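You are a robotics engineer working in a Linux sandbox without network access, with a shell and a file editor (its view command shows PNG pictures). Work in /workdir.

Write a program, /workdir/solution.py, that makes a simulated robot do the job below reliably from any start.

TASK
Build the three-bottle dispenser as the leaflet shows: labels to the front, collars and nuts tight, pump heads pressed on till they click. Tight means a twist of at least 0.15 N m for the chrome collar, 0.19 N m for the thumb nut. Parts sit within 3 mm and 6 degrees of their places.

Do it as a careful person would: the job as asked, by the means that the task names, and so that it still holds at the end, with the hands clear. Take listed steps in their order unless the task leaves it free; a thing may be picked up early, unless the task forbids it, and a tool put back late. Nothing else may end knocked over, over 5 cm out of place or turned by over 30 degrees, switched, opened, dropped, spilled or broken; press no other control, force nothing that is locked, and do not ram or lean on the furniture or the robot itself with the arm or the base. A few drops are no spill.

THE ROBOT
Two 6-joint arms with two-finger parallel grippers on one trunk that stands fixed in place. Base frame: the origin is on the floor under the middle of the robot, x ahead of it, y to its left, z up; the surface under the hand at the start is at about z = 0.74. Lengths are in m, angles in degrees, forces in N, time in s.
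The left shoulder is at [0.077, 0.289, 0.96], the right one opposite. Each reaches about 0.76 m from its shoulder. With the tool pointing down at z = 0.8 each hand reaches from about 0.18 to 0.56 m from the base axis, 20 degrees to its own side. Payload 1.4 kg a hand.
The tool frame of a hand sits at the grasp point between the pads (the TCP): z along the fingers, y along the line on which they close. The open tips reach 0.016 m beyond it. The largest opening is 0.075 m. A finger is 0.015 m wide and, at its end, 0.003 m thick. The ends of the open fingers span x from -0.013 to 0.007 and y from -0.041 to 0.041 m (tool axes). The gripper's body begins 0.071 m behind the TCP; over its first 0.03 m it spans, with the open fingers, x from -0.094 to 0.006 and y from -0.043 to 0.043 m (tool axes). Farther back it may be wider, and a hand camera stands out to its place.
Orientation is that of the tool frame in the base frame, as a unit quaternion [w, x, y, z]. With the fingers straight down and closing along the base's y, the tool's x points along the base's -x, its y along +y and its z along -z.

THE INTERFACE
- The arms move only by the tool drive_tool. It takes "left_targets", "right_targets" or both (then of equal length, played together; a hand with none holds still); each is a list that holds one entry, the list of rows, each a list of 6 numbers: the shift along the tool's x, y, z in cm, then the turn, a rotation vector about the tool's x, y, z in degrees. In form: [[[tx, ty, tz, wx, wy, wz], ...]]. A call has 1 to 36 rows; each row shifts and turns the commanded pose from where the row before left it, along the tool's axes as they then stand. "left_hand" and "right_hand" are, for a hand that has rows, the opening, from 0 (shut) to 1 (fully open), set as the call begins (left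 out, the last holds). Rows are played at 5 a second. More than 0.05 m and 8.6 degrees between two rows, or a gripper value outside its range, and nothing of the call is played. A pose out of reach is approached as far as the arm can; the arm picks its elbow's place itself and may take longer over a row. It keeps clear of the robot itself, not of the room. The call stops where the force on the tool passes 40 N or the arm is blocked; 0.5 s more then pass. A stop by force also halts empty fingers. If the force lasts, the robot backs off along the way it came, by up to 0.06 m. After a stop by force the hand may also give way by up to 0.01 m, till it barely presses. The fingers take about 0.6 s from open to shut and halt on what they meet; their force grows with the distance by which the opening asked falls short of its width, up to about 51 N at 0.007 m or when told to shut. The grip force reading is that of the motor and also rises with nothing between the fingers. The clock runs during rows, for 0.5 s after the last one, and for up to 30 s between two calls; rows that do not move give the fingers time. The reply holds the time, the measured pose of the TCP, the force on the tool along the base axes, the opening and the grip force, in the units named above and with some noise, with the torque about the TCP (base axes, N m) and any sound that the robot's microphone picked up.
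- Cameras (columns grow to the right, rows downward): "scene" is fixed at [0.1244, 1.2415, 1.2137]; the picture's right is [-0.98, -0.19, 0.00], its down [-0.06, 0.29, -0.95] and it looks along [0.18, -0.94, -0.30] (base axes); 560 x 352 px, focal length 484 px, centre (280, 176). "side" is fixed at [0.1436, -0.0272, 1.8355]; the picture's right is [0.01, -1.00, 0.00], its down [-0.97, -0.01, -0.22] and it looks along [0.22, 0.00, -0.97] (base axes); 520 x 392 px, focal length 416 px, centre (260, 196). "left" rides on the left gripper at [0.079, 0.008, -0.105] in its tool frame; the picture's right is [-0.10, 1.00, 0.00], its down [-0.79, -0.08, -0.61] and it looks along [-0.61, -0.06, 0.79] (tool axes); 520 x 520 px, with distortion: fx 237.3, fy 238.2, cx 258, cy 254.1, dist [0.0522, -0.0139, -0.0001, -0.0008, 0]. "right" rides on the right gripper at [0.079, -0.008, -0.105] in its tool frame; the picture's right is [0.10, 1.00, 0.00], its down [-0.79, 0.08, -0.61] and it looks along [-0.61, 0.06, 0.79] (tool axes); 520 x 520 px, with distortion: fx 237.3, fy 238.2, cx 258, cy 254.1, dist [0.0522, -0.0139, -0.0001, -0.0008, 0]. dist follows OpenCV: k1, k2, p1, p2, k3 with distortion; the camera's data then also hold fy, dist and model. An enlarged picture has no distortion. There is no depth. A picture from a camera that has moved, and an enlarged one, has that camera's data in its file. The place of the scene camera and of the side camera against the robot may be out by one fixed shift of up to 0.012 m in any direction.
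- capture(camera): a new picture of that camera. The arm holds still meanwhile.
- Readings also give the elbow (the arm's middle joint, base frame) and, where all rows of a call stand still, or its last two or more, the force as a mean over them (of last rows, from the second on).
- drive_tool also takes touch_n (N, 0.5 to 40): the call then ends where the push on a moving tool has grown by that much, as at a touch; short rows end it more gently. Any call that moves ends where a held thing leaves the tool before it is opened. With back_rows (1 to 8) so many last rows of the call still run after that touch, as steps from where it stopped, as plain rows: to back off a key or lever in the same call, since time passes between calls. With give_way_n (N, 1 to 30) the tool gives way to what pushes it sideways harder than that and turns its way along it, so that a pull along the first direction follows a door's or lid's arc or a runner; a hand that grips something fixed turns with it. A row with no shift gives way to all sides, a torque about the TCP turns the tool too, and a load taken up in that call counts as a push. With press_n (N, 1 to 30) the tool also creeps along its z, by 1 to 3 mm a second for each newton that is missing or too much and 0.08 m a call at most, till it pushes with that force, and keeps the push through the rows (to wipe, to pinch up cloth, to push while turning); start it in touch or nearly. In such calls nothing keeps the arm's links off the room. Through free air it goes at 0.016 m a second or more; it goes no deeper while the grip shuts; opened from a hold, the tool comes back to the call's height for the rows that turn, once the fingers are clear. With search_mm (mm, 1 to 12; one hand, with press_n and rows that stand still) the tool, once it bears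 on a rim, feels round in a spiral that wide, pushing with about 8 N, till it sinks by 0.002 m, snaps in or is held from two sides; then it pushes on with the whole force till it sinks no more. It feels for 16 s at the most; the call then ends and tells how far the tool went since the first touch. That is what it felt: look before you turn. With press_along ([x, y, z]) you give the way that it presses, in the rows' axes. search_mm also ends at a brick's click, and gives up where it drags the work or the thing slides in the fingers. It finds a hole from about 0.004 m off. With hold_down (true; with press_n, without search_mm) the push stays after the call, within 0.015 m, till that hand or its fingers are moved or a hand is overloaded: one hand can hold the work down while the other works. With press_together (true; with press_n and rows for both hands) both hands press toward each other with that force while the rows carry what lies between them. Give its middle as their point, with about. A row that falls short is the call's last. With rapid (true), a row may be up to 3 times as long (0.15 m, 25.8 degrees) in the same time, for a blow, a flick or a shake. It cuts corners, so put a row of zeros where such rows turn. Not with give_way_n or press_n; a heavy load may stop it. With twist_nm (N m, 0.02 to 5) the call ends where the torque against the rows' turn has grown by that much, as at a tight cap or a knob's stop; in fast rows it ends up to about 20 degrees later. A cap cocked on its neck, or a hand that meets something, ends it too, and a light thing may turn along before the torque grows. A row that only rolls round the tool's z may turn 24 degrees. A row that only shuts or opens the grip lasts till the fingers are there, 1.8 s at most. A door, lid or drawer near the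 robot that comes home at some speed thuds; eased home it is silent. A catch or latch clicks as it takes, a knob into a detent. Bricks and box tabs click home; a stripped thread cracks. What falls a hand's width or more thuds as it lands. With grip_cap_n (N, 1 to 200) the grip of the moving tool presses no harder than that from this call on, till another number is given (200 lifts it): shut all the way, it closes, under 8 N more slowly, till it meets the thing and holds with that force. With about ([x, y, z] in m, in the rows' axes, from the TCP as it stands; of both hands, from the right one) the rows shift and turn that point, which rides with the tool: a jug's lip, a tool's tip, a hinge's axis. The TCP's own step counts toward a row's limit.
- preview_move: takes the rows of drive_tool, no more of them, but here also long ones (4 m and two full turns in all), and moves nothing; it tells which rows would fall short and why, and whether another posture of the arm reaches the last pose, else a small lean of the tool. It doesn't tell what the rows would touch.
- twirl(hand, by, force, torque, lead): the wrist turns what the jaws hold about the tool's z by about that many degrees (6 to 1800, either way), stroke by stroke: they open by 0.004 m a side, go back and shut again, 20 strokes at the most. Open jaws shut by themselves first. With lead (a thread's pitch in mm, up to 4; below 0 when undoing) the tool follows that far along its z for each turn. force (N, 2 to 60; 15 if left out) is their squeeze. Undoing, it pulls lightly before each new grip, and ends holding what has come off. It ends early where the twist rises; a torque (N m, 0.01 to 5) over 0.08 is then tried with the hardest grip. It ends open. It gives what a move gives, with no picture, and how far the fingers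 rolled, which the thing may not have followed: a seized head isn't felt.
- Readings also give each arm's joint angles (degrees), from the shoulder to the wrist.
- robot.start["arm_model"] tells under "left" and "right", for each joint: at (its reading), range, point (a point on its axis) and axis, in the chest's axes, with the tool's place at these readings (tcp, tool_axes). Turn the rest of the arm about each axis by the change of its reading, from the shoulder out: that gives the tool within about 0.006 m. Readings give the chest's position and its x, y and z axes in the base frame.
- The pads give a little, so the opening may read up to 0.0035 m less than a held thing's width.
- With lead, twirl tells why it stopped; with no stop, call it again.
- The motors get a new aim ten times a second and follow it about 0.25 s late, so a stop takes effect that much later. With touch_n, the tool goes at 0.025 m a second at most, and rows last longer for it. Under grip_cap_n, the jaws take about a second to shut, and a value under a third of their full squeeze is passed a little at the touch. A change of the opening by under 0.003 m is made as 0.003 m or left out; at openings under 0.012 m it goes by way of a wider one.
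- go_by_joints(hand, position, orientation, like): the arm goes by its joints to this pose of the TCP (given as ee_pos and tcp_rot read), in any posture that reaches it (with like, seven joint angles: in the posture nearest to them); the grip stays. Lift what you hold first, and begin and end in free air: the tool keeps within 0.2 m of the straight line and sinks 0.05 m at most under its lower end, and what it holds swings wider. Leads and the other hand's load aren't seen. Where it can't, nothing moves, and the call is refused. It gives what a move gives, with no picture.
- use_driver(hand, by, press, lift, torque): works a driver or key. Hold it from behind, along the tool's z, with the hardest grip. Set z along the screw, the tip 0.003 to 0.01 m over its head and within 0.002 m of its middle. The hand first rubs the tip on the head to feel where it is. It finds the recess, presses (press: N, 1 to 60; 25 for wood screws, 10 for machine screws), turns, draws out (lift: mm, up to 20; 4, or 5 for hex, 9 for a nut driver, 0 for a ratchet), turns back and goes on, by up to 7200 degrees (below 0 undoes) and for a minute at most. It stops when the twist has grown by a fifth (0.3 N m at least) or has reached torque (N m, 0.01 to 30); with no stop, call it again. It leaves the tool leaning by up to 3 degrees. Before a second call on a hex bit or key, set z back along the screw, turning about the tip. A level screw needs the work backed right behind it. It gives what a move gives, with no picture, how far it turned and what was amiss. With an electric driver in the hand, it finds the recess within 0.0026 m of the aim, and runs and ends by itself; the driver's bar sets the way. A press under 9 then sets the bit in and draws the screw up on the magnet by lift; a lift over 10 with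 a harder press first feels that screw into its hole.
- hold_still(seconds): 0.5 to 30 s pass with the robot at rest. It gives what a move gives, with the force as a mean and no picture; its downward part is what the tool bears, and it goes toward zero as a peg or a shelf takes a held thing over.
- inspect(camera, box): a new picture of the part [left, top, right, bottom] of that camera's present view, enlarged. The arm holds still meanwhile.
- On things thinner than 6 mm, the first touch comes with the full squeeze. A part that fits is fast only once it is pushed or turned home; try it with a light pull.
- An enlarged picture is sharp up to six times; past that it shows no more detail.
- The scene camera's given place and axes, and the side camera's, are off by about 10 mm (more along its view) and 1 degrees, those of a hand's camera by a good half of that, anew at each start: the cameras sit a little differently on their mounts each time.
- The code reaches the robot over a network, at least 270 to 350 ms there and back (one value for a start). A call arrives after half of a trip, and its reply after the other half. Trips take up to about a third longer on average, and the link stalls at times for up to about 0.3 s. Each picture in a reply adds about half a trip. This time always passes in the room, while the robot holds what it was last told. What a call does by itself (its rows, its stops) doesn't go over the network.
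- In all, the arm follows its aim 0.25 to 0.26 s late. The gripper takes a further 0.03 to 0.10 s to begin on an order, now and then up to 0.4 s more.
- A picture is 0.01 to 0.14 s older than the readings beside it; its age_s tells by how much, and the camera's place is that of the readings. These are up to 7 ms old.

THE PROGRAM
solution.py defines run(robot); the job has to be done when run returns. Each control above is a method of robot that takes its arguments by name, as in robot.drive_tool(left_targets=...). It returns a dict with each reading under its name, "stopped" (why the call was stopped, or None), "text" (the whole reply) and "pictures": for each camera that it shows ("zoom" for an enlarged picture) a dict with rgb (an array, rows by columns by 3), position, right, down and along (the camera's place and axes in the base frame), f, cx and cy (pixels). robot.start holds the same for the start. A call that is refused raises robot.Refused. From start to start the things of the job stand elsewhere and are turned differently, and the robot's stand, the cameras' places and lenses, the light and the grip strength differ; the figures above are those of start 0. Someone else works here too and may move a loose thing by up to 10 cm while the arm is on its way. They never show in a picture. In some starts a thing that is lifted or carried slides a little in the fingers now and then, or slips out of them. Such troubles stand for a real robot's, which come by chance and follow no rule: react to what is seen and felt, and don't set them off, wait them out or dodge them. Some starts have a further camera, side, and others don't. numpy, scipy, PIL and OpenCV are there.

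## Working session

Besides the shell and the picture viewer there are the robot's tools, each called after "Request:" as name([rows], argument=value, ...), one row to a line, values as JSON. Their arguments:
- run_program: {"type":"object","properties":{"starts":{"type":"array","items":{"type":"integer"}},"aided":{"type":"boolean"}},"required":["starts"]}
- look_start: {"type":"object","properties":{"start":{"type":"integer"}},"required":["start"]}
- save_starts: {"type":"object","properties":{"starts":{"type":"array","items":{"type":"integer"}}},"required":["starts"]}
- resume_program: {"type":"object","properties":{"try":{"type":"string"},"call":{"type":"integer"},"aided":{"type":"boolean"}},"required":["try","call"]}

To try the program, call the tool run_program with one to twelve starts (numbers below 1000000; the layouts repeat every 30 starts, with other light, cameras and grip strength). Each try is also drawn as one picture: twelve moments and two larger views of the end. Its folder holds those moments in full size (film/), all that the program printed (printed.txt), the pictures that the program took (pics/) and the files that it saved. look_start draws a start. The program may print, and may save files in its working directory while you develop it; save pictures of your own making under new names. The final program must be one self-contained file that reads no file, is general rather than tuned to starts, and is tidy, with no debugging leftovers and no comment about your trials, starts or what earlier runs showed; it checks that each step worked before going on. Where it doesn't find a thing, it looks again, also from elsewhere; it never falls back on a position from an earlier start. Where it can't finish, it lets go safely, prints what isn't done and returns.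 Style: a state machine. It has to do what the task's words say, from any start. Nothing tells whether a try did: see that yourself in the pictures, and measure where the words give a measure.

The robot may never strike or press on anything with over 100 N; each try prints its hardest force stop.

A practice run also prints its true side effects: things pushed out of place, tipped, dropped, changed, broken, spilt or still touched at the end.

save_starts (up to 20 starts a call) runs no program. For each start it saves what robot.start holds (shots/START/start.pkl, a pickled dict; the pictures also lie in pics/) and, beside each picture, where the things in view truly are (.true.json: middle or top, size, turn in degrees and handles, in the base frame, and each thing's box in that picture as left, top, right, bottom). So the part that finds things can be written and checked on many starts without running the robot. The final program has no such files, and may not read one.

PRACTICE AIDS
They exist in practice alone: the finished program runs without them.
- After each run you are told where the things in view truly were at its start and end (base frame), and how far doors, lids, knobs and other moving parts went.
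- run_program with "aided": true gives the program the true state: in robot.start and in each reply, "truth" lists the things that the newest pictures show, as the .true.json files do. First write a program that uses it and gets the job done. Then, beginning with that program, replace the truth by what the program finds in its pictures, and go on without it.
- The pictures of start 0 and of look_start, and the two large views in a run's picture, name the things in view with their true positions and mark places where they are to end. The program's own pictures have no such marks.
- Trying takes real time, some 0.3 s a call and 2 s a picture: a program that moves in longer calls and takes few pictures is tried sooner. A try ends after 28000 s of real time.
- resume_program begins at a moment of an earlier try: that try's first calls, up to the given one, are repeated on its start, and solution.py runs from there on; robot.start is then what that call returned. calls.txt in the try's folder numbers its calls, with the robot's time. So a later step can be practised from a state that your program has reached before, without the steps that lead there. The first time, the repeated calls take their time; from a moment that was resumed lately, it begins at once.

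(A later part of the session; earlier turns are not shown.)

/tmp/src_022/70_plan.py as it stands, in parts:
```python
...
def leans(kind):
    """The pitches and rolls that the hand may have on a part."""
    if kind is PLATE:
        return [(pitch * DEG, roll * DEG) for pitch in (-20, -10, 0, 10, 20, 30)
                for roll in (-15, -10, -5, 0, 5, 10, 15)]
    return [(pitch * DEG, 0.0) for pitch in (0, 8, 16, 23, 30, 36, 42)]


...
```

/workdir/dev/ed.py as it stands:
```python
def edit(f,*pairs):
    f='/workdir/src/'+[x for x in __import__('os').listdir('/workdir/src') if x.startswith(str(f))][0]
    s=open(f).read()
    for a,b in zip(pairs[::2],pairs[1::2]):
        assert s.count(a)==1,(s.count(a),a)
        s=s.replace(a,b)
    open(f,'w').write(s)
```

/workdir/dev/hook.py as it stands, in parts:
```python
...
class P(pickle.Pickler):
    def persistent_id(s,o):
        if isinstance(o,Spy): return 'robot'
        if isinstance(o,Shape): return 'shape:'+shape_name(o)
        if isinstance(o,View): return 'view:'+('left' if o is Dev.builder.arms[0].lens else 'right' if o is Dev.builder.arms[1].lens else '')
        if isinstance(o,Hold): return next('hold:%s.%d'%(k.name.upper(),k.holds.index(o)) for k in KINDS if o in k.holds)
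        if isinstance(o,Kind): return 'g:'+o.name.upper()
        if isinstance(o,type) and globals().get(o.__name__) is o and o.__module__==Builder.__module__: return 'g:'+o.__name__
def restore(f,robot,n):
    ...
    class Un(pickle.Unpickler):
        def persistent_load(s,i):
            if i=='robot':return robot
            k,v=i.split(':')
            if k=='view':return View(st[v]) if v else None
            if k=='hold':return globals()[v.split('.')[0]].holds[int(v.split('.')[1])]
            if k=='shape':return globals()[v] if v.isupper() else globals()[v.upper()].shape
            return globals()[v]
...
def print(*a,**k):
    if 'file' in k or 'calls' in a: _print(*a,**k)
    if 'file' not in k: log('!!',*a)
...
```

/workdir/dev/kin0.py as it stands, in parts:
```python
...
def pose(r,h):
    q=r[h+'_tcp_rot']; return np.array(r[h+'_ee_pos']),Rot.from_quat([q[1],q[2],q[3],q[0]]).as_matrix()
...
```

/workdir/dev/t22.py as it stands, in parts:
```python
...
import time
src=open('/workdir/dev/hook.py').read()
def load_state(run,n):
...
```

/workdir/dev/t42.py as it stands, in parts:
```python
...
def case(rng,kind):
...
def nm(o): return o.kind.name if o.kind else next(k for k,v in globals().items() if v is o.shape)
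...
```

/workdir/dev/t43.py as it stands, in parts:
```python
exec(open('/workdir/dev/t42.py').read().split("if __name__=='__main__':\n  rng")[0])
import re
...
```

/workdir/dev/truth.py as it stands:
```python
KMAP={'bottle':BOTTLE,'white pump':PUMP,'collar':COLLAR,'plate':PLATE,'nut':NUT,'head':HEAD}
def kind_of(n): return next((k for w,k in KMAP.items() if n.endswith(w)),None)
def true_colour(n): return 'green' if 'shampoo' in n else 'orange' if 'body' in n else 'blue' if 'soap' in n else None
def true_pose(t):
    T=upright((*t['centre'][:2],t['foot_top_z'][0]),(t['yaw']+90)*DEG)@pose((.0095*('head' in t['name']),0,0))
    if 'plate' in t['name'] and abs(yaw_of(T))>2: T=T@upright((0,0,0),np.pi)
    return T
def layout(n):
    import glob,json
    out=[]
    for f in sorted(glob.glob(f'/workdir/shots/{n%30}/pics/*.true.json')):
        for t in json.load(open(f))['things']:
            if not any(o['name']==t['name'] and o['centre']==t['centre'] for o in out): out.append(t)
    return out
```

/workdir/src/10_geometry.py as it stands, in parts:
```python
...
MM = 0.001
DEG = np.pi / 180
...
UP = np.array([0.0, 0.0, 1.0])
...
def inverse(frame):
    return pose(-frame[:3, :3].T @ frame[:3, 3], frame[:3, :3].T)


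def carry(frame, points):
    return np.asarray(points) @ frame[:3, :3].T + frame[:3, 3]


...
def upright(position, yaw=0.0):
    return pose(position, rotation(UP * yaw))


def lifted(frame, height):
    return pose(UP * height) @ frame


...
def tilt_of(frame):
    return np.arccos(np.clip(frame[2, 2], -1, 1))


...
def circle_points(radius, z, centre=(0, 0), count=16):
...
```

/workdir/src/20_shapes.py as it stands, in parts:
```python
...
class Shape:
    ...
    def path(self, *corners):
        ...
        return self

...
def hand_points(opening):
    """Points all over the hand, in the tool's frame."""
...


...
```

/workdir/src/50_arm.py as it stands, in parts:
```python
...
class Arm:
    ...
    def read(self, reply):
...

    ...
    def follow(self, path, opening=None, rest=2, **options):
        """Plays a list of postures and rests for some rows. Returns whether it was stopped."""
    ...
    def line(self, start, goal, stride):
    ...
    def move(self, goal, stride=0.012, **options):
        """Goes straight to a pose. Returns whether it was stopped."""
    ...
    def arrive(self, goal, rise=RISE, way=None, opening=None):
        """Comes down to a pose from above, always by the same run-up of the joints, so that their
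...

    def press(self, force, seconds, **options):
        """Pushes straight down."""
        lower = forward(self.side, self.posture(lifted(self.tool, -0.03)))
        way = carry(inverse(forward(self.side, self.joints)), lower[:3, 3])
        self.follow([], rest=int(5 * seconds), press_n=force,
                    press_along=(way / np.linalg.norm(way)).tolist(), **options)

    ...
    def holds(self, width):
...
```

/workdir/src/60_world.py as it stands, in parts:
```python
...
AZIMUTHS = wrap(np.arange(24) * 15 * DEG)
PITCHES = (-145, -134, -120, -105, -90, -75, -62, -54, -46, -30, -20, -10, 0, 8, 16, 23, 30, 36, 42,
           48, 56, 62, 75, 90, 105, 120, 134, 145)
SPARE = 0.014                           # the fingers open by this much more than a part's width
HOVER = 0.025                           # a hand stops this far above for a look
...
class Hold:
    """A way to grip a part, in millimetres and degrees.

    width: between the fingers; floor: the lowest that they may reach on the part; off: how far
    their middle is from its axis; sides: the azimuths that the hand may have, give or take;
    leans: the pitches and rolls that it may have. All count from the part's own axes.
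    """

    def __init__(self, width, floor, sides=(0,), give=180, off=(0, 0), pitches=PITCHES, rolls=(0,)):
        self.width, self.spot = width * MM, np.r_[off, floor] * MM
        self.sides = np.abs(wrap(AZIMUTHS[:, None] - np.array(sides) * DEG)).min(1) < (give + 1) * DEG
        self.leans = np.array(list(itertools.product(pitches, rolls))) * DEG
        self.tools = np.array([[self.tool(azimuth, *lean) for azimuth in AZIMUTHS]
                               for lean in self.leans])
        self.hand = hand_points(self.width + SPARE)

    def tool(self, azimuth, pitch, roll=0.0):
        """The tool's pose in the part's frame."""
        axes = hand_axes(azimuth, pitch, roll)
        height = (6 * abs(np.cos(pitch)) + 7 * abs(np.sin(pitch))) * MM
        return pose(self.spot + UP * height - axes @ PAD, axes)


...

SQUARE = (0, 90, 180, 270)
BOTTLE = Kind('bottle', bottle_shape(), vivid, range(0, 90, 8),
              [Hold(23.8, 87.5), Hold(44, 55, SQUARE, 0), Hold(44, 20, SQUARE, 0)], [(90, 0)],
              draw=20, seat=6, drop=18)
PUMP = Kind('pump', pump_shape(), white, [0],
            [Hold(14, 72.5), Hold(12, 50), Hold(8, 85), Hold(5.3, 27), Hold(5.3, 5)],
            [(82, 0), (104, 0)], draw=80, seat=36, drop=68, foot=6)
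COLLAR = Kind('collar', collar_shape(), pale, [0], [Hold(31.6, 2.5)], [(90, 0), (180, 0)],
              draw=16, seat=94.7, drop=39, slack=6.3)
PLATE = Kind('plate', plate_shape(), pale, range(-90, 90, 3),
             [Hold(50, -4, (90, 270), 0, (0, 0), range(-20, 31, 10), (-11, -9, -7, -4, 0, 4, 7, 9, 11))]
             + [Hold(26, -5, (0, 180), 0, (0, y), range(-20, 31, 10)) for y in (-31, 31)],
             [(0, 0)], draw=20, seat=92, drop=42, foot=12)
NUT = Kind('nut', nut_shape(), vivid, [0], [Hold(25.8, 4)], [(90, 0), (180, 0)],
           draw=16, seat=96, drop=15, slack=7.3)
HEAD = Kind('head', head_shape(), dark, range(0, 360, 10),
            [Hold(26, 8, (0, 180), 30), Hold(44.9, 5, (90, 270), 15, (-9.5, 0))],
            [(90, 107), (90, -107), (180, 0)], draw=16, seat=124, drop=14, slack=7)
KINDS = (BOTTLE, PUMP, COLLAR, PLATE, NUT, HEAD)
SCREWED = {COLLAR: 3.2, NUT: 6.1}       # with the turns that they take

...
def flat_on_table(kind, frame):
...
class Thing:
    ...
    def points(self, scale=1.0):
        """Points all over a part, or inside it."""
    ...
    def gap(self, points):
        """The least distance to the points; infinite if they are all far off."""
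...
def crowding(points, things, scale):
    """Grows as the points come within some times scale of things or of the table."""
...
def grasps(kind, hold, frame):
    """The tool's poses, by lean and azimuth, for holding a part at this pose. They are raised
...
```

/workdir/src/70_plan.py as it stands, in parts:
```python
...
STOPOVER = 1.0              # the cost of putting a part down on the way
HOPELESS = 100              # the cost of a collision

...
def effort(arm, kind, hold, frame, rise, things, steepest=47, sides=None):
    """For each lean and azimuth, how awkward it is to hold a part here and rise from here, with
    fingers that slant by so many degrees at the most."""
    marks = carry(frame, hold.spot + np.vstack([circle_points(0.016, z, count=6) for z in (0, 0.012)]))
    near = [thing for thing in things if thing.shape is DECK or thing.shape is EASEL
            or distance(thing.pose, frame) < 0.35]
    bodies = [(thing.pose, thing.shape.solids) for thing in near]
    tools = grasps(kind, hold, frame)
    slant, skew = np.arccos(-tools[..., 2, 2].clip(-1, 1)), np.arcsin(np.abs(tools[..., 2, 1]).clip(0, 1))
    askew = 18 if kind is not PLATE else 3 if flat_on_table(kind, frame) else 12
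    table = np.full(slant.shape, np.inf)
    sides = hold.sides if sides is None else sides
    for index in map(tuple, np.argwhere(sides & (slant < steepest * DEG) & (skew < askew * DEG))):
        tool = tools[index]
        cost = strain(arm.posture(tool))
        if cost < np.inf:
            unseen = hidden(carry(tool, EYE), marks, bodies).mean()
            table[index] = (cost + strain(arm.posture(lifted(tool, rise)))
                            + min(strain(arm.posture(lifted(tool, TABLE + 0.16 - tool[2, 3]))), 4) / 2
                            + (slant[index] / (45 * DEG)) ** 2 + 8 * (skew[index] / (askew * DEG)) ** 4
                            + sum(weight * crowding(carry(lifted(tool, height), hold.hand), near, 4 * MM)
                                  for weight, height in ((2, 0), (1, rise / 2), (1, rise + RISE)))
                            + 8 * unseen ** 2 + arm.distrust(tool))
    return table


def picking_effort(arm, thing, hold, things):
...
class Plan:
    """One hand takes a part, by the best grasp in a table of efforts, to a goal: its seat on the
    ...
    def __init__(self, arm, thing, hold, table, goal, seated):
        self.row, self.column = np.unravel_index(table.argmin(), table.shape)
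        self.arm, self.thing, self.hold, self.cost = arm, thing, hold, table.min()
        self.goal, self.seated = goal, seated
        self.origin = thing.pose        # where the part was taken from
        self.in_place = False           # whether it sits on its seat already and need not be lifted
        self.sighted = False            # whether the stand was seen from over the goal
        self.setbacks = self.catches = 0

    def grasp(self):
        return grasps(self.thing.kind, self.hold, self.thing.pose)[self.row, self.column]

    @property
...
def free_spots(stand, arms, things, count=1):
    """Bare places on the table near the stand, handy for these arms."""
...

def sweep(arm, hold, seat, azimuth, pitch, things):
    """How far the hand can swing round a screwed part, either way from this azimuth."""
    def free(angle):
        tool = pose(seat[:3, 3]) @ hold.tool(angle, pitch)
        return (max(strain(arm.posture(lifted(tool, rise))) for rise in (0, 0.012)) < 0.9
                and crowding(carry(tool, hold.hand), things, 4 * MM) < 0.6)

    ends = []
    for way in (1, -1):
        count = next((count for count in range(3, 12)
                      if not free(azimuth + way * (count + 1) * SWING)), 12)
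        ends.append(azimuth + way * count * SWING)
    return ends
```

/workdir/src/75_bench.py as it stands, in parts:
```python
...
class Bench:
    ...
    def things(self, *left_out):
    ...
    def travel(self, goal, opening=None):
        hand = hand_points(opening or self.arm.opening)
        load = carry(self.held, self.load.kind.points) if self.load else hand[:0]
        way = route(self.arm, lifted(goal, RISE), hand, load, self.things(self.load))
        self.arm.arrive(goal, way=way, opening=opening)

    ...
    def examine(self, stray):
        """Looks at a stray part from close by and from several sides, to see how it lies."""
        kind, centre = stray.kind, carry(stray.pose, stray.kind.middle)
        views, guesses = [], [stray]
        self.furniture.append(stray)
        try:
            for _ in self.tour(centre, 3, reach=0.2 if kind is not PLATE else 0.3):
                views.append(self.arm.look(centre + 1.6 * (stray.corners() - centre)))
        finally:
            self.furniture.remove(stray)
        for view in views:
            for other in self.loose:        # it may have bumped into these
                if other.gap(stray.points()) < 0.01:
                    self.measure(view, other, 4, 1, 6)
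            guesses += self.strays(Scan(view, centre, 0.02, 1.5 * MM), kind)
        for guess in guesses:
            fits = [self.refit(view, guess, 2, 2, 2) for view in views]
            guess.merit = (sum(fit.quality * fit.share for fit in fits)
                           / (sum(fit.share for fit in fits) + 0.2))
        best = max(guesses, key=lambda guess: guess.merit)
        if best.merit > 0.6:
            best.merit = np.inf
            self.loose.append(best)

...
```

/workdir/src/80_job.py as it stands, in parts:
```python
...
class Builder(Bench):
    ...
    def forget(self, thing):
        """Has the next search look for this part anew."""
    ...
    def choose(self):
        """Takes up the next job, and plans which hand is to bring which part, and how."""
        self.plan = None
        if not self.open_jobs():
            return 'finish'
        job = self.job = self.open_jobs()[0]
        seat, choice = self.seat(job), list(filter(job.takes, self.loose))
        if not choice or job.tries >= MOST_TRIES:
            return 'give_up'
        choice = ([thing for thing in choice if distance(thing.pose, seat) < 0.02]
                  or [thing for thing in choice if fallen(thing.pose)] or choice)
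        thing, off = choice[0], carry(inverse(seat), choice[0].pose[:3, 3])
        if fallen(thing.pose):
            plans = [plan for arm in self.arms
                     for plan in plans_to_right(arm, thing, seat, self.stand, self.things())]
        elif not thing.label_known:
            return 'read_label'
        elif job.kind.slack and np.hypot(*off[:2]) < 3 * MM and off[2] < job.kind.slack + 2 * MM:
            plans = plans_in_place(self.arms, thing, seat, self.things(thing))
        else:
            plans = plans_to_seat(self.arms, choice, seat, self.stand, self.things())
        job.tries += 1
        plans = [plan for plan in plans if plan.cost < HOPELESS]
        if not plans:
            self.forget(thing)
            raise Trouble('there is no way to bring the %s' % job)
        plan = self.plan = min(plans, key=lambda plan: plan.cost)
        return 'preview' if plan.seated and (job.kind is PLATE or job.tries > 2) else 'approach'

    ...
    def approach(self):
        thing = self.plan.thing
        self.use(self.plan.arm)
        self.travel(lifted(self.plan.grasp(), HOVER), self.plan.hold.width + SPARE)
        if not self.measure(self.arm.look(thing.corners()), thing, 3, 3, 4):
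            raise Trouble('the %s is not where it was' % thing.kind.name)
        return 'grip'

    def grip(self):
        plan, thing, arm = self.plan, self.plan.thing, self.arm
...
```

```bash
cd /workdir && cat dev/t42.py; echo ------; cat dev/t36.py; echo -----; cat dev/t32.py
```

```text
exec(open('/workdir/dev/t32.py').read().split("if __name__=='__main__':\n  for n")[0])
import collections
def case(rng,kind):
  while True:
    n=rng.integers(20);b=fake(n)
    if not b: continue
    for j in b.jobs:
        if j.kind is kind: break
        c=[t for t in b.loose if j.takes(t)]
        th=c[0] if c else part(j.kind,np.eye(4))
        if c: b.loose.remove(th)
        b.built.append(th);j.thing=th;th.pose=b.seat(j)
    c=[t for t in b.loose if j.takes(t)]
    if not c: continue
    th=c[rng.integers(len(c))];o=th.pose[:3,3].copy();fall=kind.falls[rng.integers(len(kind.falls)) if kind is not PUMP else 0]
    if UPRIGHT: fall=(0,0)
    while True:
        at=o+(b.seat(j)[:3,3]-o)*rng.random()*.8+rng.normal(size=3)*.03-(.02,0,0);at[2]=TABLE
        th.pose=upright(at,rng.uniform(0,2*np.pi))@kind.resting(*fall)
        if all(x.gap(th.points())>0.0005 for x in b.things(th)) and at[0]>.19: break
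    th.label_known=True
    return n,b,j,th
UPRIGHT='up' in sys.argv
def nm(o): return o.kind.name if o.kind else next(k for k,v in globals().items() if v is o.shape)
if __name__=='__main__':
  rng=np.random.default_rng(int(sys.argv[1]));kind=globals()[sys.argv[3]];C=collections.Counter()
  for trial in range(int(sys.argv[2])):
    n,b,j,th=case(rng,kind)
    c=[min(picking_effort(a,th,h,b.things()).min() for a in b.arms) for h in kind.holds]
    k=next((i for i,x in enumerate(c) if x<HOPELESS),-1);C[k]+=1
    if k<0: print(trial,n,'stand',b.stand.pose[:2,3],'at',(carry(inverse(b.stand.pose)@th.pose,kind.middle)[:2]*1000).round(),'yaw %.0f'%(np.arctan2(*th.pose[1::-1,2])/DEG),[(nm(o),round(o.gap(th.points())*1000)) for o in b.things(th) if o.gap(th.points())<.03])
  print(kind.name,sorted(C.items()))
------
exec(open('/workdir/dev/t32.py').read().split("if __name__=='__main__':\n  for n")[0])
seed=int(sys.argv[1]);rng=np.random.default_rng(seed)
for trial in range(int(sys.argv[2])):
    n=rng.integers(20);b=fake(n);kind=globals()[rng.choice(sys.argv[3].split(','))]
    ok=True
    for j in b.jobs:
        if j.kind is kind: break
        c=[t for t in b.loose if j.takes(t)]
        th=c[0] if c else part(j.kind,np.eye(4))
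        if c: b.loose.remove(th)
        b.built.append(th);j.thing=th;th.pose=b.seat(j)
    c=[t for t in b.loose if j.takes(t)]
    if not c: continue
    th=c[0];o=th.pose[:3,3].copy();fall=kind.falls[rng.integers(len(kind.falls))]
    if kind is PUMP: fall=(83,0) if rng.random()<.6 else (104,0)
    while True:
        at=o+(b.seat(j)[:3,3]-o)*rng.random()*.7+rng.normal(size=3)*.04;at[2]=TABLE
        th.pose=upright(at,rng.uniform(0,2*np.pi))@kind.resting(*fall)
        if all(x.gap(th.points())>0.002 for x in b.things(th)) and at[0]>.19: break
    out=['%d %s %s at %s yaw %.0f:'%(n,kind.name,fall,at[:2].round(2),np.arctan2(*th.pose[1::-1,2])/DEG)];th.label_known=True
    if len(sys.argv)>4:
        if str(trial) not in sys.argv[4].split(','): continue
        print(out,[(o.kind.name if o.kind else 'F',round(o.gap(th.points())*1000)) for o in b.things(th) if o.gap(th.points())<.04])
        for a in b.arms:
            for h in kind.holds:
                T=picking_effort(a,th,h,b.things());i=np.unravel_index(T.argmin(),T.shape);print(a.side,kind.holds.index(h),T.min(),h.leans[i[0]]/DEG,AZIMUTHS[i[1]]/DEG,np.isfinite(T).sum())
            if kind is PLATE: print(' seat',placing_effort(a,kind,b.seat(j),b.things(th)).min(1).reshape(6,-1)[:,4])
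        continue
    try:
        for k in range(5):
            out.append(step_job(b))
            if j.thing: break
            T=th.pose;t=tilt_of(T)/DEG;mid=carry(T,kind.middle);mid[2]=TABLE
            if t<45: th.pose=upright((*T[:2,3],TABLE),yaw_of(T))
            else: th.pose=upright(mid,np.arctan2(*T[1::-1,2]))@kind.resting(*(kind.falls[0] if kind is not HEAD else (90,107*np.sign((T[:3,0]@np.cross(UP,T[:3,2]))))))
    except Trouble as e: out.append('!!%s'%e)
    print(trial,' '.join(out),flush=True)
-----
exec(open('/workdir/dev/t22.py').read().split("if __name__")[0])
class R:
    class Refused(Exception): pass
def fake(n):
    r=R();r.start=pickle.load(open('/workdir/shots/%d/start.pkl'%n,'rb'));b=Builder(r)
    L=[]
    for t in layout(n):
        if not any(o['name']==t['name'] and np.linalg.norm(np.subtract(o['centre'],t['centre']))<.01 for o in L): L.append(t)
    st=[t for t in L if 'stand' in t['name']]
    if not st: st=[dict(centre=np.array(t['centre'])-(.11,.3,0)) for t in L if 'plate' in t['name']]
    if not st: return None
    b.stand=Thing(STAND,upright((*st[0]['centre'][:2],TABLE)));b.jobs=leaflet(['green','orange','blue'])
    b.loose=[part(kind_of(t['name']),true_pose(t),true_colour(t['name']) if 'bottle' in t['name'] else None) for t in L if kind_of(t['name'])]
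    for t in b.loose: t.label_known=True
    b.easel=Thing(EASEL,b.stand.pose);b.furniture+=[b.stand,b.easel];m=b.missing;b.missing=lambda:set();b.search();b.missing=m
    for a in b.arms:
        def arrive(goal,rise=0,way=None,opening=None,a=a):
            a.aim=a.joints=a.posture(goal);a.opening=opening or a.opening
        a.arrive=arrive
    return b
def step_job(b):
    t0=time.time();st=b.choose();dt=time.time()-t0;p=b.plan;th=p.thing
    b.use(p.arm);b.travel(lifted(p.grasp(),HOVER),p.hold.width+SPARE);a=b.arm
    a.arrive(p.grasp());a.opening=p.hold.width;b.load,b.held=th,inverse(a.tool)@th.pose;a.arrive(lifted(a.tool,clearance(th.kind,th.pose)))
    b.travel(b.aim(p.drop+.006));a.arrive(lifted(b.aim(0),.04));b.load=None;th.pose=p.goal
    if p.seated: b.loose.remove(th);b.built.append(th);b.job.thing=th;th.pose=b.seat(b.job)
    return '%s%s%d/%d%s:%.0f%s'%(th.kind.name[0],a.side[0].upper(),round(p.hold.leans[p.row,0]/DEG),round(AZIMUTHS[p.column]/DEG),'h%d'%th.kind.holds.index(p.hold) if p.hold is not th.kind.hold else '',p.cost,'' if p.seated else '>%.0f'%(tilt_of(p.goal)/DEG))+('(%.0fs)'%dt if dt>8 else '')
if __name__=='__main__':
  for n in map(int,sys.argv[1:]):
    b=fake(n)
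    if not b: print(n,'no stand');continue
    out=[]
    while b.open_jobs():
        j=b.open_jobs()[0]
        if not any(map(j.takes,b.loose)): j.thing=1;out.append('-');continue
        try: out.append(step_job(b))
        except Trouble as e: out.append('!!%s'%e);b.load=None;j.thing=1
    print(n,' '.join(out),flush=True)
```

```bash
cd /workdir && grep -n 'SPARE' src/* | cut -c1-150
```

```text
src/60_world.py:6:SPARE = 0.014                           # the fingers open by this much more than a part's width
src/60_world.py:25:        self.hand = hand_points(self.width + SPARE)
src/60_world.py:145:    tools, spread = frame @ hold.tools, (hold.width + SPARE) / 2
src/80_job.py:221:                    plan.hold.width + SPARE)
src/80_job.py:228:        self.travel(lifted(self.plan.grasp(), HOVER), self.plan.hold.width + SPARE)
```

```bash
cd /workdir && python3 - <<'E'
exec(open('/workdir/dev/ed.py').read())
edit(60,
'''SPARE = 0.014                           # the fingers open by this much more than a part's width
''','',
'''        self.hand = hand_points(self.width + SPARE)

''','''        self.opening = self.width + 0.014       # of the fingers as they come down
        self.hand = hand_points(self.opening)

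    def snug(self):
        """The same hold with the fingers opened less, for a cramped place."""
        hold = copy.copy(self)
        hold.opening = self.width + 0.007
        hold.hand = hand_points(hold.opening)
        return hold

''',
'(hold.width + SPARE) / 2','hold.opening / 2',
'''SCREWED = {COLLAR''','''ENDWISE = dict(pitches=[0], rolls=(-90, 90))
PINCHES = {kind: [hold.snug() for hold in kind.holds + more] for kind, more in {
    BOTTLE: [], PUMP: [], PLATE: [], COLLAR: [Hold(15, 1.5, **ENDWISE)], NUT: [Hold(14, 1, **ENDWISE)],
    HEAD: [Hold(21, 4.5, **ENDWISE), Hold(6.3, 10.2, off=(-25, 0), **ENDWISE),
           Hold(7.7, 9.5, (0, 180), 0, (-25, 0))]}.items()}
SCREWED = {COLLAR''')
edit(80,'plan.hold.width + SPARE)\n        plan.sighted','plan.hold.opening)\n        plan.sighted','self.plan.hold.width + SPARE','self.plan.hold.opening',
'''        job.tries += 1
        plans = [plan for plan in plans if plan.cost < HOPELESS]
''','''        job.tries += 1
        if all(plan.cost > SHIFT for plan in plans):
            plans += plans_to_shift(self.arms, thing, self.stand, self.things())
        plans = [plan for plan in plans if plan.cost < HOPELESS]
''')
edit(70,'''HOPELESS = 100 ''','''SHIFT = 20                  # of taking it to a free place, and no more than that
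HOPELESS = 100 ''',
'''def sweep(''','''def plans_to_shift(arms, thing, stand, things):
    """Ways to take a part out of a cramped place by any hold, and to lay it down as it lay."""
    kind, others = thing.kind, [other for other in things if other is not thing]
    lying = pose(-np.r_[carry(thing.pose, kind.middle)[:2], thing.points()[:, 2].min()]) @ thing.pose
    plans = []
    for arm in arms:
        spot, = free_spots(stand, [arm], others)
        for hold in PINCHES[kind]:
            picking = picking_effort(arm, thing, hold, things) + SHIFT
            for yaw in AZIMUTHS[::2] if picking.min() < HOPELESS else ():
                goal = spot @ upright((0, 0, 0), yaw) @ lying
                plans.append(Plan(arm, thing, hold, picking + effort(arm, kind, hold, goal, 0.02, others),
                                  goal, False))
    return plans


def sweep(''')
s=open('/workdir/dev/hook.py').read()
s=s.replace("k.holds.index(o)) for k in KINDS if o in k.holds)","(k.holds+PINCHES[k]).index(o)) for k in KINDS if o in k.holds+PINCHES[k])").replace("return globals()[v.split('.')[0]].holds[int","K=globals()[v.split('.')[0]];return (K.holds+PINCHES[K])[int")
open('/workdir/dev/hook.py','w').write(s)
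s=open('/workdir/dev/t22.py').read().replace("return globals()[v.split('.')[0]].holds[int","K=globals()[v.split('.')[0]];return (K.holds+PINCHES[K])[int");open('/workdir/dev/t22.py','w').write(s)
s=open('/workdir/dev/t32.py').read().replace('p.hold.width+SPARE','p.hold.opening').replace("th.kind.holds.index(p.hold)","(th.kind.holds+PINCHES[th.kind]).index(p.hold)");open('/workdir/dev/t32.py','w').write(s)
s=open('/workdir/dev/t42.py').read()
s=s.replace("    th.label_known=True\n","""    th.label_known=True
    if 'roll' in sys.argv:
        w=rng.uniform(0,7);d=pose((np.cos(w)*.001,np.sin(w)*.001,0))
        for _ in range(80):
            if any(x.gap(carry(d,th.points()))<0.0003 for x in b.things(th,b.easel,b.deck)): break
            th.pose=d@th.pose
        else: continue
""").replace("for h in kind.holds]","for h in kind.holds+PINCHES[kind]]").replace("c=[min(picking_effort","c=(min(picking_effort").replace("PINCHES[kind]]","PINCHES[kind])").replace("'yaw %.0f'%(np.arctan2(*th.pose[1::-1,2])/DEG)","'tilt %.0f yaw %.0f'%(tilt_of(th.pose)/DEG,np.arctan2(*th.pose[1::-1,2])/DEG)")
open('/workdir/dev/t42.py','w').write(s)
E
export OMP_NUM_THREADS=1; (for k in HEAD NUT ; do python3 dev/t42.py 1 60 $k roll; done > /tmp/a.txt & for k in COLLAR BOTTLE PUMP; do python3 dev/t42.py 1 40 $k roll; done > /tmp/b.txt; wait); cat /tmp/a.txt /tmp/b.txt
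```

```text
5 13 stand [0.42 0.1 ] at [ -45. -153.] tilt 180 yaw 6 [('STAND', 11), ('head', 1)]
31 4 stand [0.42 0.1 ] at [-48.   4.] tilt 180 yaw -70 [('STAND', 1), ('bottle', 27), ('bottle', 17)]
32 0 stand [0.37 0.05] at [-51. -84.] tilt 180 yaw 84 [('STAND', 1), ('bottle', 20)]
51 9 stand [0.37 0.1 ] at [ -75. -310.] tilt 180 yaw 20 [('head', 0)]
52 10 stand [0.47 0.  ] at [-51.   1.] tilt 90 yaw -21 [('STAND', 1), ('bottle', 26), ('bottle', 17)]
head [(-1, 5), (0, 8), (1, 25), (4, 13), (5, 9)]
8 1 stand [0.52 0.05] at [-49.  36.] tilt 90 yaw -136 [('STAND', 0), ('bottle', 19), ('bottle', 19)]
9 9 stand [0.37 0.1 ] at [-51.  51.] tilt 180 yaw 24 [('STAND', 1), ('bottle', 17), ('bottle', 29)]
14 9 stand [0.37 0.1 ] at [-51.  -7.] tilt 180 yaw 19 [('STAND', 1), ('bottle', 17)]
15 19 stand [0.47 0.1 ] at [-102. -159.] tilt 90 yaw 44 [('head', 1)]
23 12 stand [0.42 0.05] at [ -59. -289.] tilt 90 yaw 65 [('head', 22), ('head', 1)]
34 16 stand [0.42 0.  ] at [-155. -180.] tilt 180 yaw -62 [('nut', 1)]
35 4 stand [0.42 0.1 ] at [-47. -88.] tilt 90 yaw -5 [('STAND', 1), ('bottle', 17)]
37 6 stand [0.37 0.  ] at [-52.   1.] tilt 180 yaw -17 [('STAND', 1), ('bottle', 17)]
48 7 stand [0.47 0.  ] at [-124. -112.] tilt 90 yaw -90 [('head', 1)]
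49 8 stand [0.47 0.05] at [ -48. -268.] tilt 90 yaw -90 [('head', 15), ('head', 0)]
54 14 stand [0.42 0.1 ] at [-51.  15.] tilt 90 yaw -36 [('STAND', 1), ('bottle', 25), ('bottle', 17)]
55 12 stand [0.42 0.05] at [-48. -70.] tilt 90 yaw 144 [('STAND', 1), ('bottle', 17)]
58 0 stand [0.37 0.05] at [-51. -52.] tilt 90 yaw -32 [('STAND', 1), ('bottle', 29), ('bottle', 17)]
nut [(-1, 13), (0, 37), (2, 10)]
0 9 stand [0.37 0.1 ] at [ 54. -90.] tilt 180 yaw -166 [('STAND', 1), ('bottle', 18)]
2 8 stand [0.47 0.05] at [  95. -247.] tilt 90 yaw -52 [('RACK', 1), ('RACK', 19)]
4 8 stand [0.47 0.05] at [  51. -137.] tilt 90 yaw 102 [('STAND', 1)]
11 1 stand [0.52 0.05] at [ -33. -141.] tilt 90 yaw 96 [('STAND', 0), ('head', 10)]
12 1 stand [0.52 0.05] at [ -10. -153.] tilt 180 yaw -60 [('STAND', 5), ('collar', 0)]
13 5 stand [0.42 0.05] at [  95. -234.] tilt 90 yaw 76 [('RACK', 1)]
21 5 stand [0.42 0.05] at [ 54. -24.] tilt 180 yaw -49 [('STAND', 1), ('bottle', 18), ('bottle', 22)]
32 2 stand [0.52 0.05] at [ -16. -145.] tilt 90 yaw 114 [('STAND', 1)]
39 13 stand [0.42 0.1 ] at [  54. -112.] tilt 180 yaw -161 [('STAND', 0), ('bottle', 27)]
collar [(-1, 9), (0, 27), (1, 1), (2, 3)]
0 9 stand [0.37 0.1 ] at [-95. 175.] tilt 90 yaw 163 [('STAND', 17), ('bottle', 1)]
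bottle [(-1, 1), (0, 27), (1, 2), (2, 7), (3, 3)]
27 17 stand [0.42 0.05] at [ 178. -221.] tilt 82 yaw 7 [('EASEL', -20), ('RACK', 0), ('pump', 23)]
pump [(-1, 1), (0, 26), (1, 4), (2, 4), (3, 5)]
```

```bash
cd /workdir && cat > dev/t49.py <<'E'
exec(open('/workdir/dev/t42.py').read().split("if __name__=='__main__':\n  rng")[0])
rng=np.random.default_rng(int(sys.argv[1]));kind=globals()[sys.argv[3]]
for trial in range(int(sys.argv[2])):
    n,b,j,th=case(rng,kind);others=b.things(th)
    def best(steep,oth): return min(effort(a,kind,h,th.pose,HOVER,oth,steep).min() for a in b.arms for h in PINCHES[kind])
    if best(47,others)<100: continue
    print(trial,n,'stand',b.stand.pose[:2,3],'at',(carry(inverse(b.stand.pose)@th.pose,kind.middle)[:2]*1000).round(),'tilt %.0f'%(tilt_of(th.pose)/DEG),[(nm(o),round(o.gap(th.points())*1000)) for o in others if o.gap(th.points())<.01],'63: %.0f'%best(63,others),'noloose: %.0f'%best(63,[o for o in others if o not in b.loose]),'nodeck: %.0f'%best(63,[o for o in others if o is not b.deck]),flush=True)
E
export OMP_NUM_THREADS=1; (for k in HEAD NUT ; do python3 dev/t49.py 1 60 $k roll; done > /tmp/a.txt & for k in COLLAR; do python3 dev/t49.py 1 40 $k roll; done > /tmp/b.txt; wait); cat /tmp/a.txt /tmp/b.txt
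```

```text
5 13 stand [0.42 0.1 ] at [ -45. -153.] tilt 180 [('head', 1)] 63: 113 noloose: 2 nodeck: 113
31 4 stand [0.42 0.1 ] at [-48.   4.] tilt 180 [('STAND', 1)] 63: 307 noloose: 307 nodeck: 307
32 0 stand [0.37 0.05] at [-51. -84.] tilt 180 [('STAND', 1)] 63: 321 noloose: 321 nodeck: 5
51 9 stand [0.37 0.1 ] at [ -75. -310.] tilt 180 [('head', 0)] 63: 307 noloose: 2 nodeck: 3
52 10 stand [0.47 0.  ] at [-51.   1.] tilt 90 [('STAND', 1)] 63: 323 noloose: 323 nodeck: 323
8 1 stand [0.52 0.05] at [-49.  36.] tilt 90 [('STAND', 0)] 63: 211 noloose: 211 nodeck: 211
9 9 stand [0.37 0.1 ] at [-51.  51.] tilt 180 [('STAND', 1)] 63: 313 noloose: 313 nodeck: 4
14 9 stand [0.37 0.1 ] at [-51.  -7.] tilt 180 [('STAND', 1)] 63: 312 noloose: 312 nodeck: 4
15 19 stand [0.47 0.1 ] at [-102. -159.] tilt 90 [('head', 1)] 63: 207 noloose: 0 nodeck: 207
23 12 stand [0.42 0.05] at [ -59. -289.] tilt 90 [('head', 1)] 63: 211 noloose: 0 nodeck: 211
27 17 stand [0.42 0.05] at [-127. -136.] tilt 180 [('head', 0)] 63: 106 noloose: 2 nodeck: 2
34 16 stand [0.42 0.  ] at [-155. -180.] tilt 180 [('nut', 1)] 63: 206 noloose: 2 nodeck: 3
35 4 stand [0.42 0.1 ] at [-47. -88.] tilt 90 [('STAND', 1)] 63: 322 noloose: 322 nodeck: 322
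37 6 stand [0.37 0.  ] at [-52.   1.] tilt 180 [('STAND', 1)] 63: 311 noloose: 311 nodeck: 4
48 7 stand [0.47 0.  ] at [-124. -112.] tilt 90 [('head', 1)] 63: 210 noloose: 0 nodeck: 210
49 8 stand [0.47 0.05] at [ -48. -268.] tilt 90 [('head', 0)] 63: 211 noloose: 0 nodeck: 211
54 14 stand [0.42 0.1 ] at [-51.  15.] tilt 90 [('STAND', 1)] 63: 308 noloose: 308 nodeck: 308
55 12 stand [0.42 0.05] at [-48. -70.] tilt 90 [('STAND', 1)] 63: 210 noloose: 210 nodeck: 210
58 0 stand [0.37 0.05] at [-51. -52.] tilt 90 [('STAND', 1)] 63: 327 noloose: 311 nodeck: 322
0 9 stand [0.37 0.1 ] at [ 54. -90.] tilt 180 [('STAND', 1)] 63: 318 noloose: 318 nodeck: 318
2 8 stand [0.47 0.05] at [  95. -247.] tilt 90 [('RACK', 1)] 63: 313 noloose: 312 nodeck: 313
4 8 stand [0.47 0.05] at [  51. -137.] tilt 90 [('STAND', 1)] 63: 203 noloose: 203 nodeck: 203
11 1 stand [0.52 0.05] at [ -33. -141.] tilt 90 [('STAND', 0)] 63: 212 noloose: 211 nodeck: 212
12 1 stand [0.52 0.05] at [ -10. -153.] tilt 180 [('STAND', 5), ('collar', 0)] 63: 208 noloose: 2 nodeck: 208
13 5 stand [0.42 0.05] at [  95. -234.] tilt 90 [('RACK', 1)] 63: 204 noloose: 2 nodeck: 204
21 5 stand [0.42 0.05] at [ 54. -24.] tilt 180 [('STAND', 1)] 63: 322 noloose: 322 nodeck: 322
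32 2 stand [0.52 0.05] at [ -16. -145.] tilt 90 [('STAND', 1)] 63: 212 noloose: 212 nodeck: 212
39 13 stand [0.42 0.1 ] at [  54. -112.] tilt 180 [('STAND', 0)] 63: 323 noloose: 323 nodeck: 323
```

```bash
cd /workdir && python3 - <<'E'
exec(open('/workdir/dev/ed.py').read())
edit(60,
'''    leans: the pitches and rolls that it may have. All count from the part's own axes.
    """

    def __init__(self, width, floor, sides=(0,), give=180, off=(0, 0), pitches=PITCHES, rolls=(0,)):
        self.width, self.spot = width * MM, np.r_[off, floor] * MM
''','''    pitches and rolls: how it may lean. All these count from the part's own axes. askew: how far
    from level the fingers may close; spare: how much wider they are open as they come down.
    """

    def __init__(self, width, floor, sides=(0,), give=180, off=(0, 0), pitches=PITCHES, rolls=(0,),
                 askew=18, spare=14):
        self.width, self.opening = width * MM, (width + spare) * MM
        self.spot, self.askew = np.r_[off, floor] * MM, askew * DEG
''',
'''        self.opening = self.width + 0.014       # of the fingers as they come down
''','',
'''             [Hold(50, -4, (90, 270), 0, (0, 0), range(-20, 31, 10), (-11, -9, -7, -4, 0, 4, 7, 9, 11))]
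             + [Hold(26, -5, (0, 180), 0, (0, y), range(-20, 31, 10)) for y in (-31, 31)],''',
'''             [Hold(50, -4, (90, 270), 0, (0, 0), SLIGHT, (-11, -9, -7, -4, 0, 4, 7, 9, 11), 12)]
             + [Hold(26, -5, (0, 180), 0, (0, y), SLIGHT, askew=12) for y in (-31, 31)],''',
'SQUARE = (0, 90, 180, 270)\n','SQUARE = (0, 90, 180, 270)\nSLIGHT = range(-20, 31, 10)\n',
'SCREWED = {COLLAR','''FINGERTIPS = Hold(0, 0, pitches=range(-15, 46, 15), rolls=range(-30, 31, 15), askew=45, spare=0)
SCREWED = {COLLAR''')
edit(70,
'''    askew = 18 if kind is not PLATE else 3 if flat_on_table(kind, frame) else 12
''','''    askew = 3 * DEG if flat_on_table(kind, frame) else hold.askew
''','(skew < askew * DEG)','(skew < askew)','(skew[index] / (askew * DEG))','(skew[index] / askew)',
'''HOPELESS = 100 ''','''DRAG = 50                   # of drawing it out of a corner with the fingertips
HOPELESS = 100 ''',
'''        self.setbacks = self.catches = 0

    def grasp(self):
        return grasps(self.thing.kind, self.hold, self.thing.pose)[self.row, self.column]
''','''        self.mark = np.eye(4)           # the frame on the part that the hold counts from
        self.setbacks = self.catches = 0

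    def grasp(self):
        tools = grasps(self.thing.kind, self.hold, self.thing.pose @ self.mark)
        return tools[self.row, self.column]
''',
'''def sweep(''','''def plans_to_drag(arms, thing, things):
    """Ways to put the shut fingers on top of a part and to draw it away from its neighbours."""
    kind, others = thing.kind, [other for other in things if other is not thing]
    top = pose(np.r_[carry(thing.pose, UP * kind.middle)[:2], thing.points()[:, 2].max()])
    ways = sorted(circle_points(0.035, 0), key=lambda way: sum(
        crowding(thing.points() + share * way + 2 * MM * UP, others, 0.01) for share in (0.3, 0.6, 1)))
    plans = []
    for arm, way in itertools.product(arms, ways[:2]):
        table = sum(effort(arm, kind, FINGERTIPS, frame, HOVER, others)
                    for frame in (top, pose(way) @ top))
        plans.append(Plan(arm, thing, FINGERTIPS, table + DRAG, pose(way) @ thing.pose, False))
        plans[-1].mark = inverse(thing.pose) @ top
    return plans


def sweep(''')
edit(75,'hand_points(opening or self.arm.opening)','hand_points(self.arm.opening if opening is None else opening)',
'for fit in fits) + 0.2))','for fit in fits) + 0.35))')
edit(50,'''    def press(self, force, seconds, **options):
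        """Pushes straight down."""''','''    def press(self, force, seconds, path=(), **options):
        """Pushes straight down, also along a path."""''','self.follow([], rest=int(5','self.follow(path, rest=int(5')
edit(80,'''            plans += plans_to_shift(self.arms, thing, self.stand, self.things())
''','''            plans += plans_to_shift(self.arms, thing, self.stand, self.things())
            plans += plans_to_drag(self.arms, thing, self.things())
''',
'''        return 'grip'

''','''        return 'drag' if self.plan.hold is FINGERTIPS else 'grip'

    def drag(self):
        plan, arm = self.plan, self.arm
        arm.arrive(lifted(plan.grasp(), 4 * MM), HOVER)
        arm.press(2, 2)
        arm.press(2, 0.4, arm.line(arm.tool, plan.goal @ inverse(plan.origin) @ arm.tool, 3 * MM))
        arm.move(lifted(arm.tool, 0.04))
        self.plan = None
        self.forget(plan.thing)
        return 'search'

''')
s=open('/workdir/dev/hook.py').read()
s=s.replace("        if isinstance(o,Hold)","        if o is FINGERTIPS: return 'g:FINGERTIPS'\n        if isinstance(o,Hold)");open('/workdir/dev/hook.py','w').write(s)
s=open('/workdir/dev/t49.py').read()
s=s[:s.index("'63: %.0f'")]+"[(p.arm.side[0],round(p.cost),(p.hold.leans[p.row]/DEG).round().tolist(),(p.goal-p.origin)[:2,3].round(3).tolist()) for p in sorted(plans_to_drag(b.arms,th,b.things()),key=lambda p:p.cost)[:1]],flush=True)\n"
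open('/workdir/dev/t49.py','w').write(s)
E
export OMP_NUM_THREADS=1; (for k in HEAD NUT ; do python3 dev/t49.py 1 60 $k roll; done > /tmp/a.txt & for k in COLLAR; do python3 dev/t49.py 1 40 $k roll; done > /tmp/b.txt; wait); cat /tmp/a.txt /tmp/b.txt
```

```text
5 13 stand [0.42 0.1 ] at [ -45. -153.] tilt 180 [('head', 1)] [('r', 51, [-15.0, 15.0], [0.029, -0.019])]
31 4 stand [0.42 0.1 ] at [-48.   4.] tilt 180 [('STAND', 1)] [('l', 52, [-15.0, 15.0], [-0.034, -0.007])]
32 0 stand [0.37 0.05] at [-51. -84.] tilt 180 [('STAND', 1)] [('l', 52, [0.0, 15.0], [-0.034, 0.007])]
51 9 stand [0.37 0.1 ] at [ -75. -310.] tilt 180 [('head', 0)] [('r', 51, [0.0, 0.0], [-0.019, 0.029])]
52 10 stand [0.47 0.  ] at [-51.   1.] tilt 90 [('STAND', 1)] [('l', 51, [-15.0, 15.0], [-0.034, 0.007])]
8 1 stand [0.52 0.05] at [-49.  36.] tilt 90 [('STAND', 0)] [('l', 52, [-15.0, 15.0], [-0.034, -0.007])]
9 9 stand [0.37 0.1 ] at [-51.  51.] tilt 180 [('STAND', 1)] [('r', 53, [30.0, -15.0], [-0.034, -0.007])]
14 9 stand [0.37 0.1 ] at [-51.  -7.] tilt 180 [('STAND', 1)] [('r', 53, [30.0, -15.0], [-0.034, 0.007])]
15 19 stand [0.47 0.1 ] at [-102. -159.] tilt 90 [('head', 1)] [('r', 51, [15.0, 0.0], [-0.029, -0.019])]
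23 12 stand [0.42 0.05] at [ -59. -289.] tilt 90 [('head', 1)] [('r', 50, [0.0, 0.0], [-0.029, 0.019])]
27 17 stand [0.42 0.05] at [-127. -136.] tilt 180 [('head', 0)] [('r', 52, [0.0, 0.0], [-0.034, 0.007])]
34 16 stand [0.42 0.  ] at [-155. -180.] tilt 180 [('nut', 1)] [('r', 51, [0.0, 0.0], [-0.029, -0.019])]
35 4 stand [0.42 0.1 ] at [-47. -88.] tilt 90 [('STAND', 1)] [('l', 52, [-15.0, 15.0], [-0.034, 0.007])]
37 6 stand [0.37 0.  ] at [-52.   1.] tilt 180 [('STAND', 1)] [('r', 53, [30.0, -15.0], [-0.034, 0.007])]
48 7 stand [0.47 0.  ] at [-124. -112.] tilt 90 [('head', 1)] [('r', 51, [15.0, 0.0], [-0.007, 0.034])]
49 8 stand [0.47 0.05] at [ -48. -268.] tilt 90 [('head', 0)] [('r', 50, [0.0, 0.0], [-0.034, 0.007])]
54 14 stand [0.42 0.1 ] at [-51.  15.] tilt 90 [('STAND', 1)] [('l', 52, [-15.0, 15.0], [-0.034, -0.007])]
55 12 stand [0.42 0.05] at [-48. -70.] tilt 90 [('STAND', 1)] [('l', 52, [-15.0, 15.0], [-0.034, 0.007])]
58 0 stand [0.37 0.05] at [-51. -52.] tilt 90 [('STAND', 1)] [('r', 52, [-15.0, -15.0], [-0.034, -0.007])]
0 9 stand [0.37 0.1 ] at [ 54. -90.] tilt 180 [('STAND', 1)] [('r', 52, [15.0, 15.0], [0.034, -0.007])]
2 8 stand [0.47 0.05] at [  95. -247.] tilt 90 [('RACK', 1)] [('r', 51, [0.0, -15.0], [-0.034, -0.007])]
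4 8 stand [0.47 0.05] at [  51. -137.] tilt 90 [('STAND', 1)] [('r', 51, [0.0, 15.0], [-0.007, -0.034])]
11 1 stand [0.52 0.05] at [ -33. -141.] tilt 90 [('STAND', 0)] [('r', 51, [0.0, 15.0], [0.007, -0.034])]
12 1 stand [0.52 0.05] at [ -10. -153.] tilt 180 [('STAND', 5), ('collar', 0)] [('r', 52, [0.0, 15.0], [-0.019, -0.029])]
13 5 stand [0.42 0.05] at [  95. -234.] tilt 90 [('RACK', 1)] [('r', 51, [0.0, -15.0], [-0.029, -0.019])]
21 5 stand [0.42 0.05] at [ 54. -24.] tilt 180 [('STAND', 1)] [('l', 58, [45.0, 0.0], [0.034, 0.007])]
32 2 stand [0.52 0.05] at [ -16. -145.] tilt 90 [('STAND', 1)] [('r', 51, [15.0, 15.0], [-0.007, -0.034])]
39 13 stand [0.42 0.1 ] at [  54. -112.] tilt 180 [('STAND', 0)] [('r', 52, [15.0, 15.0], [0.034, -0.007])]
```

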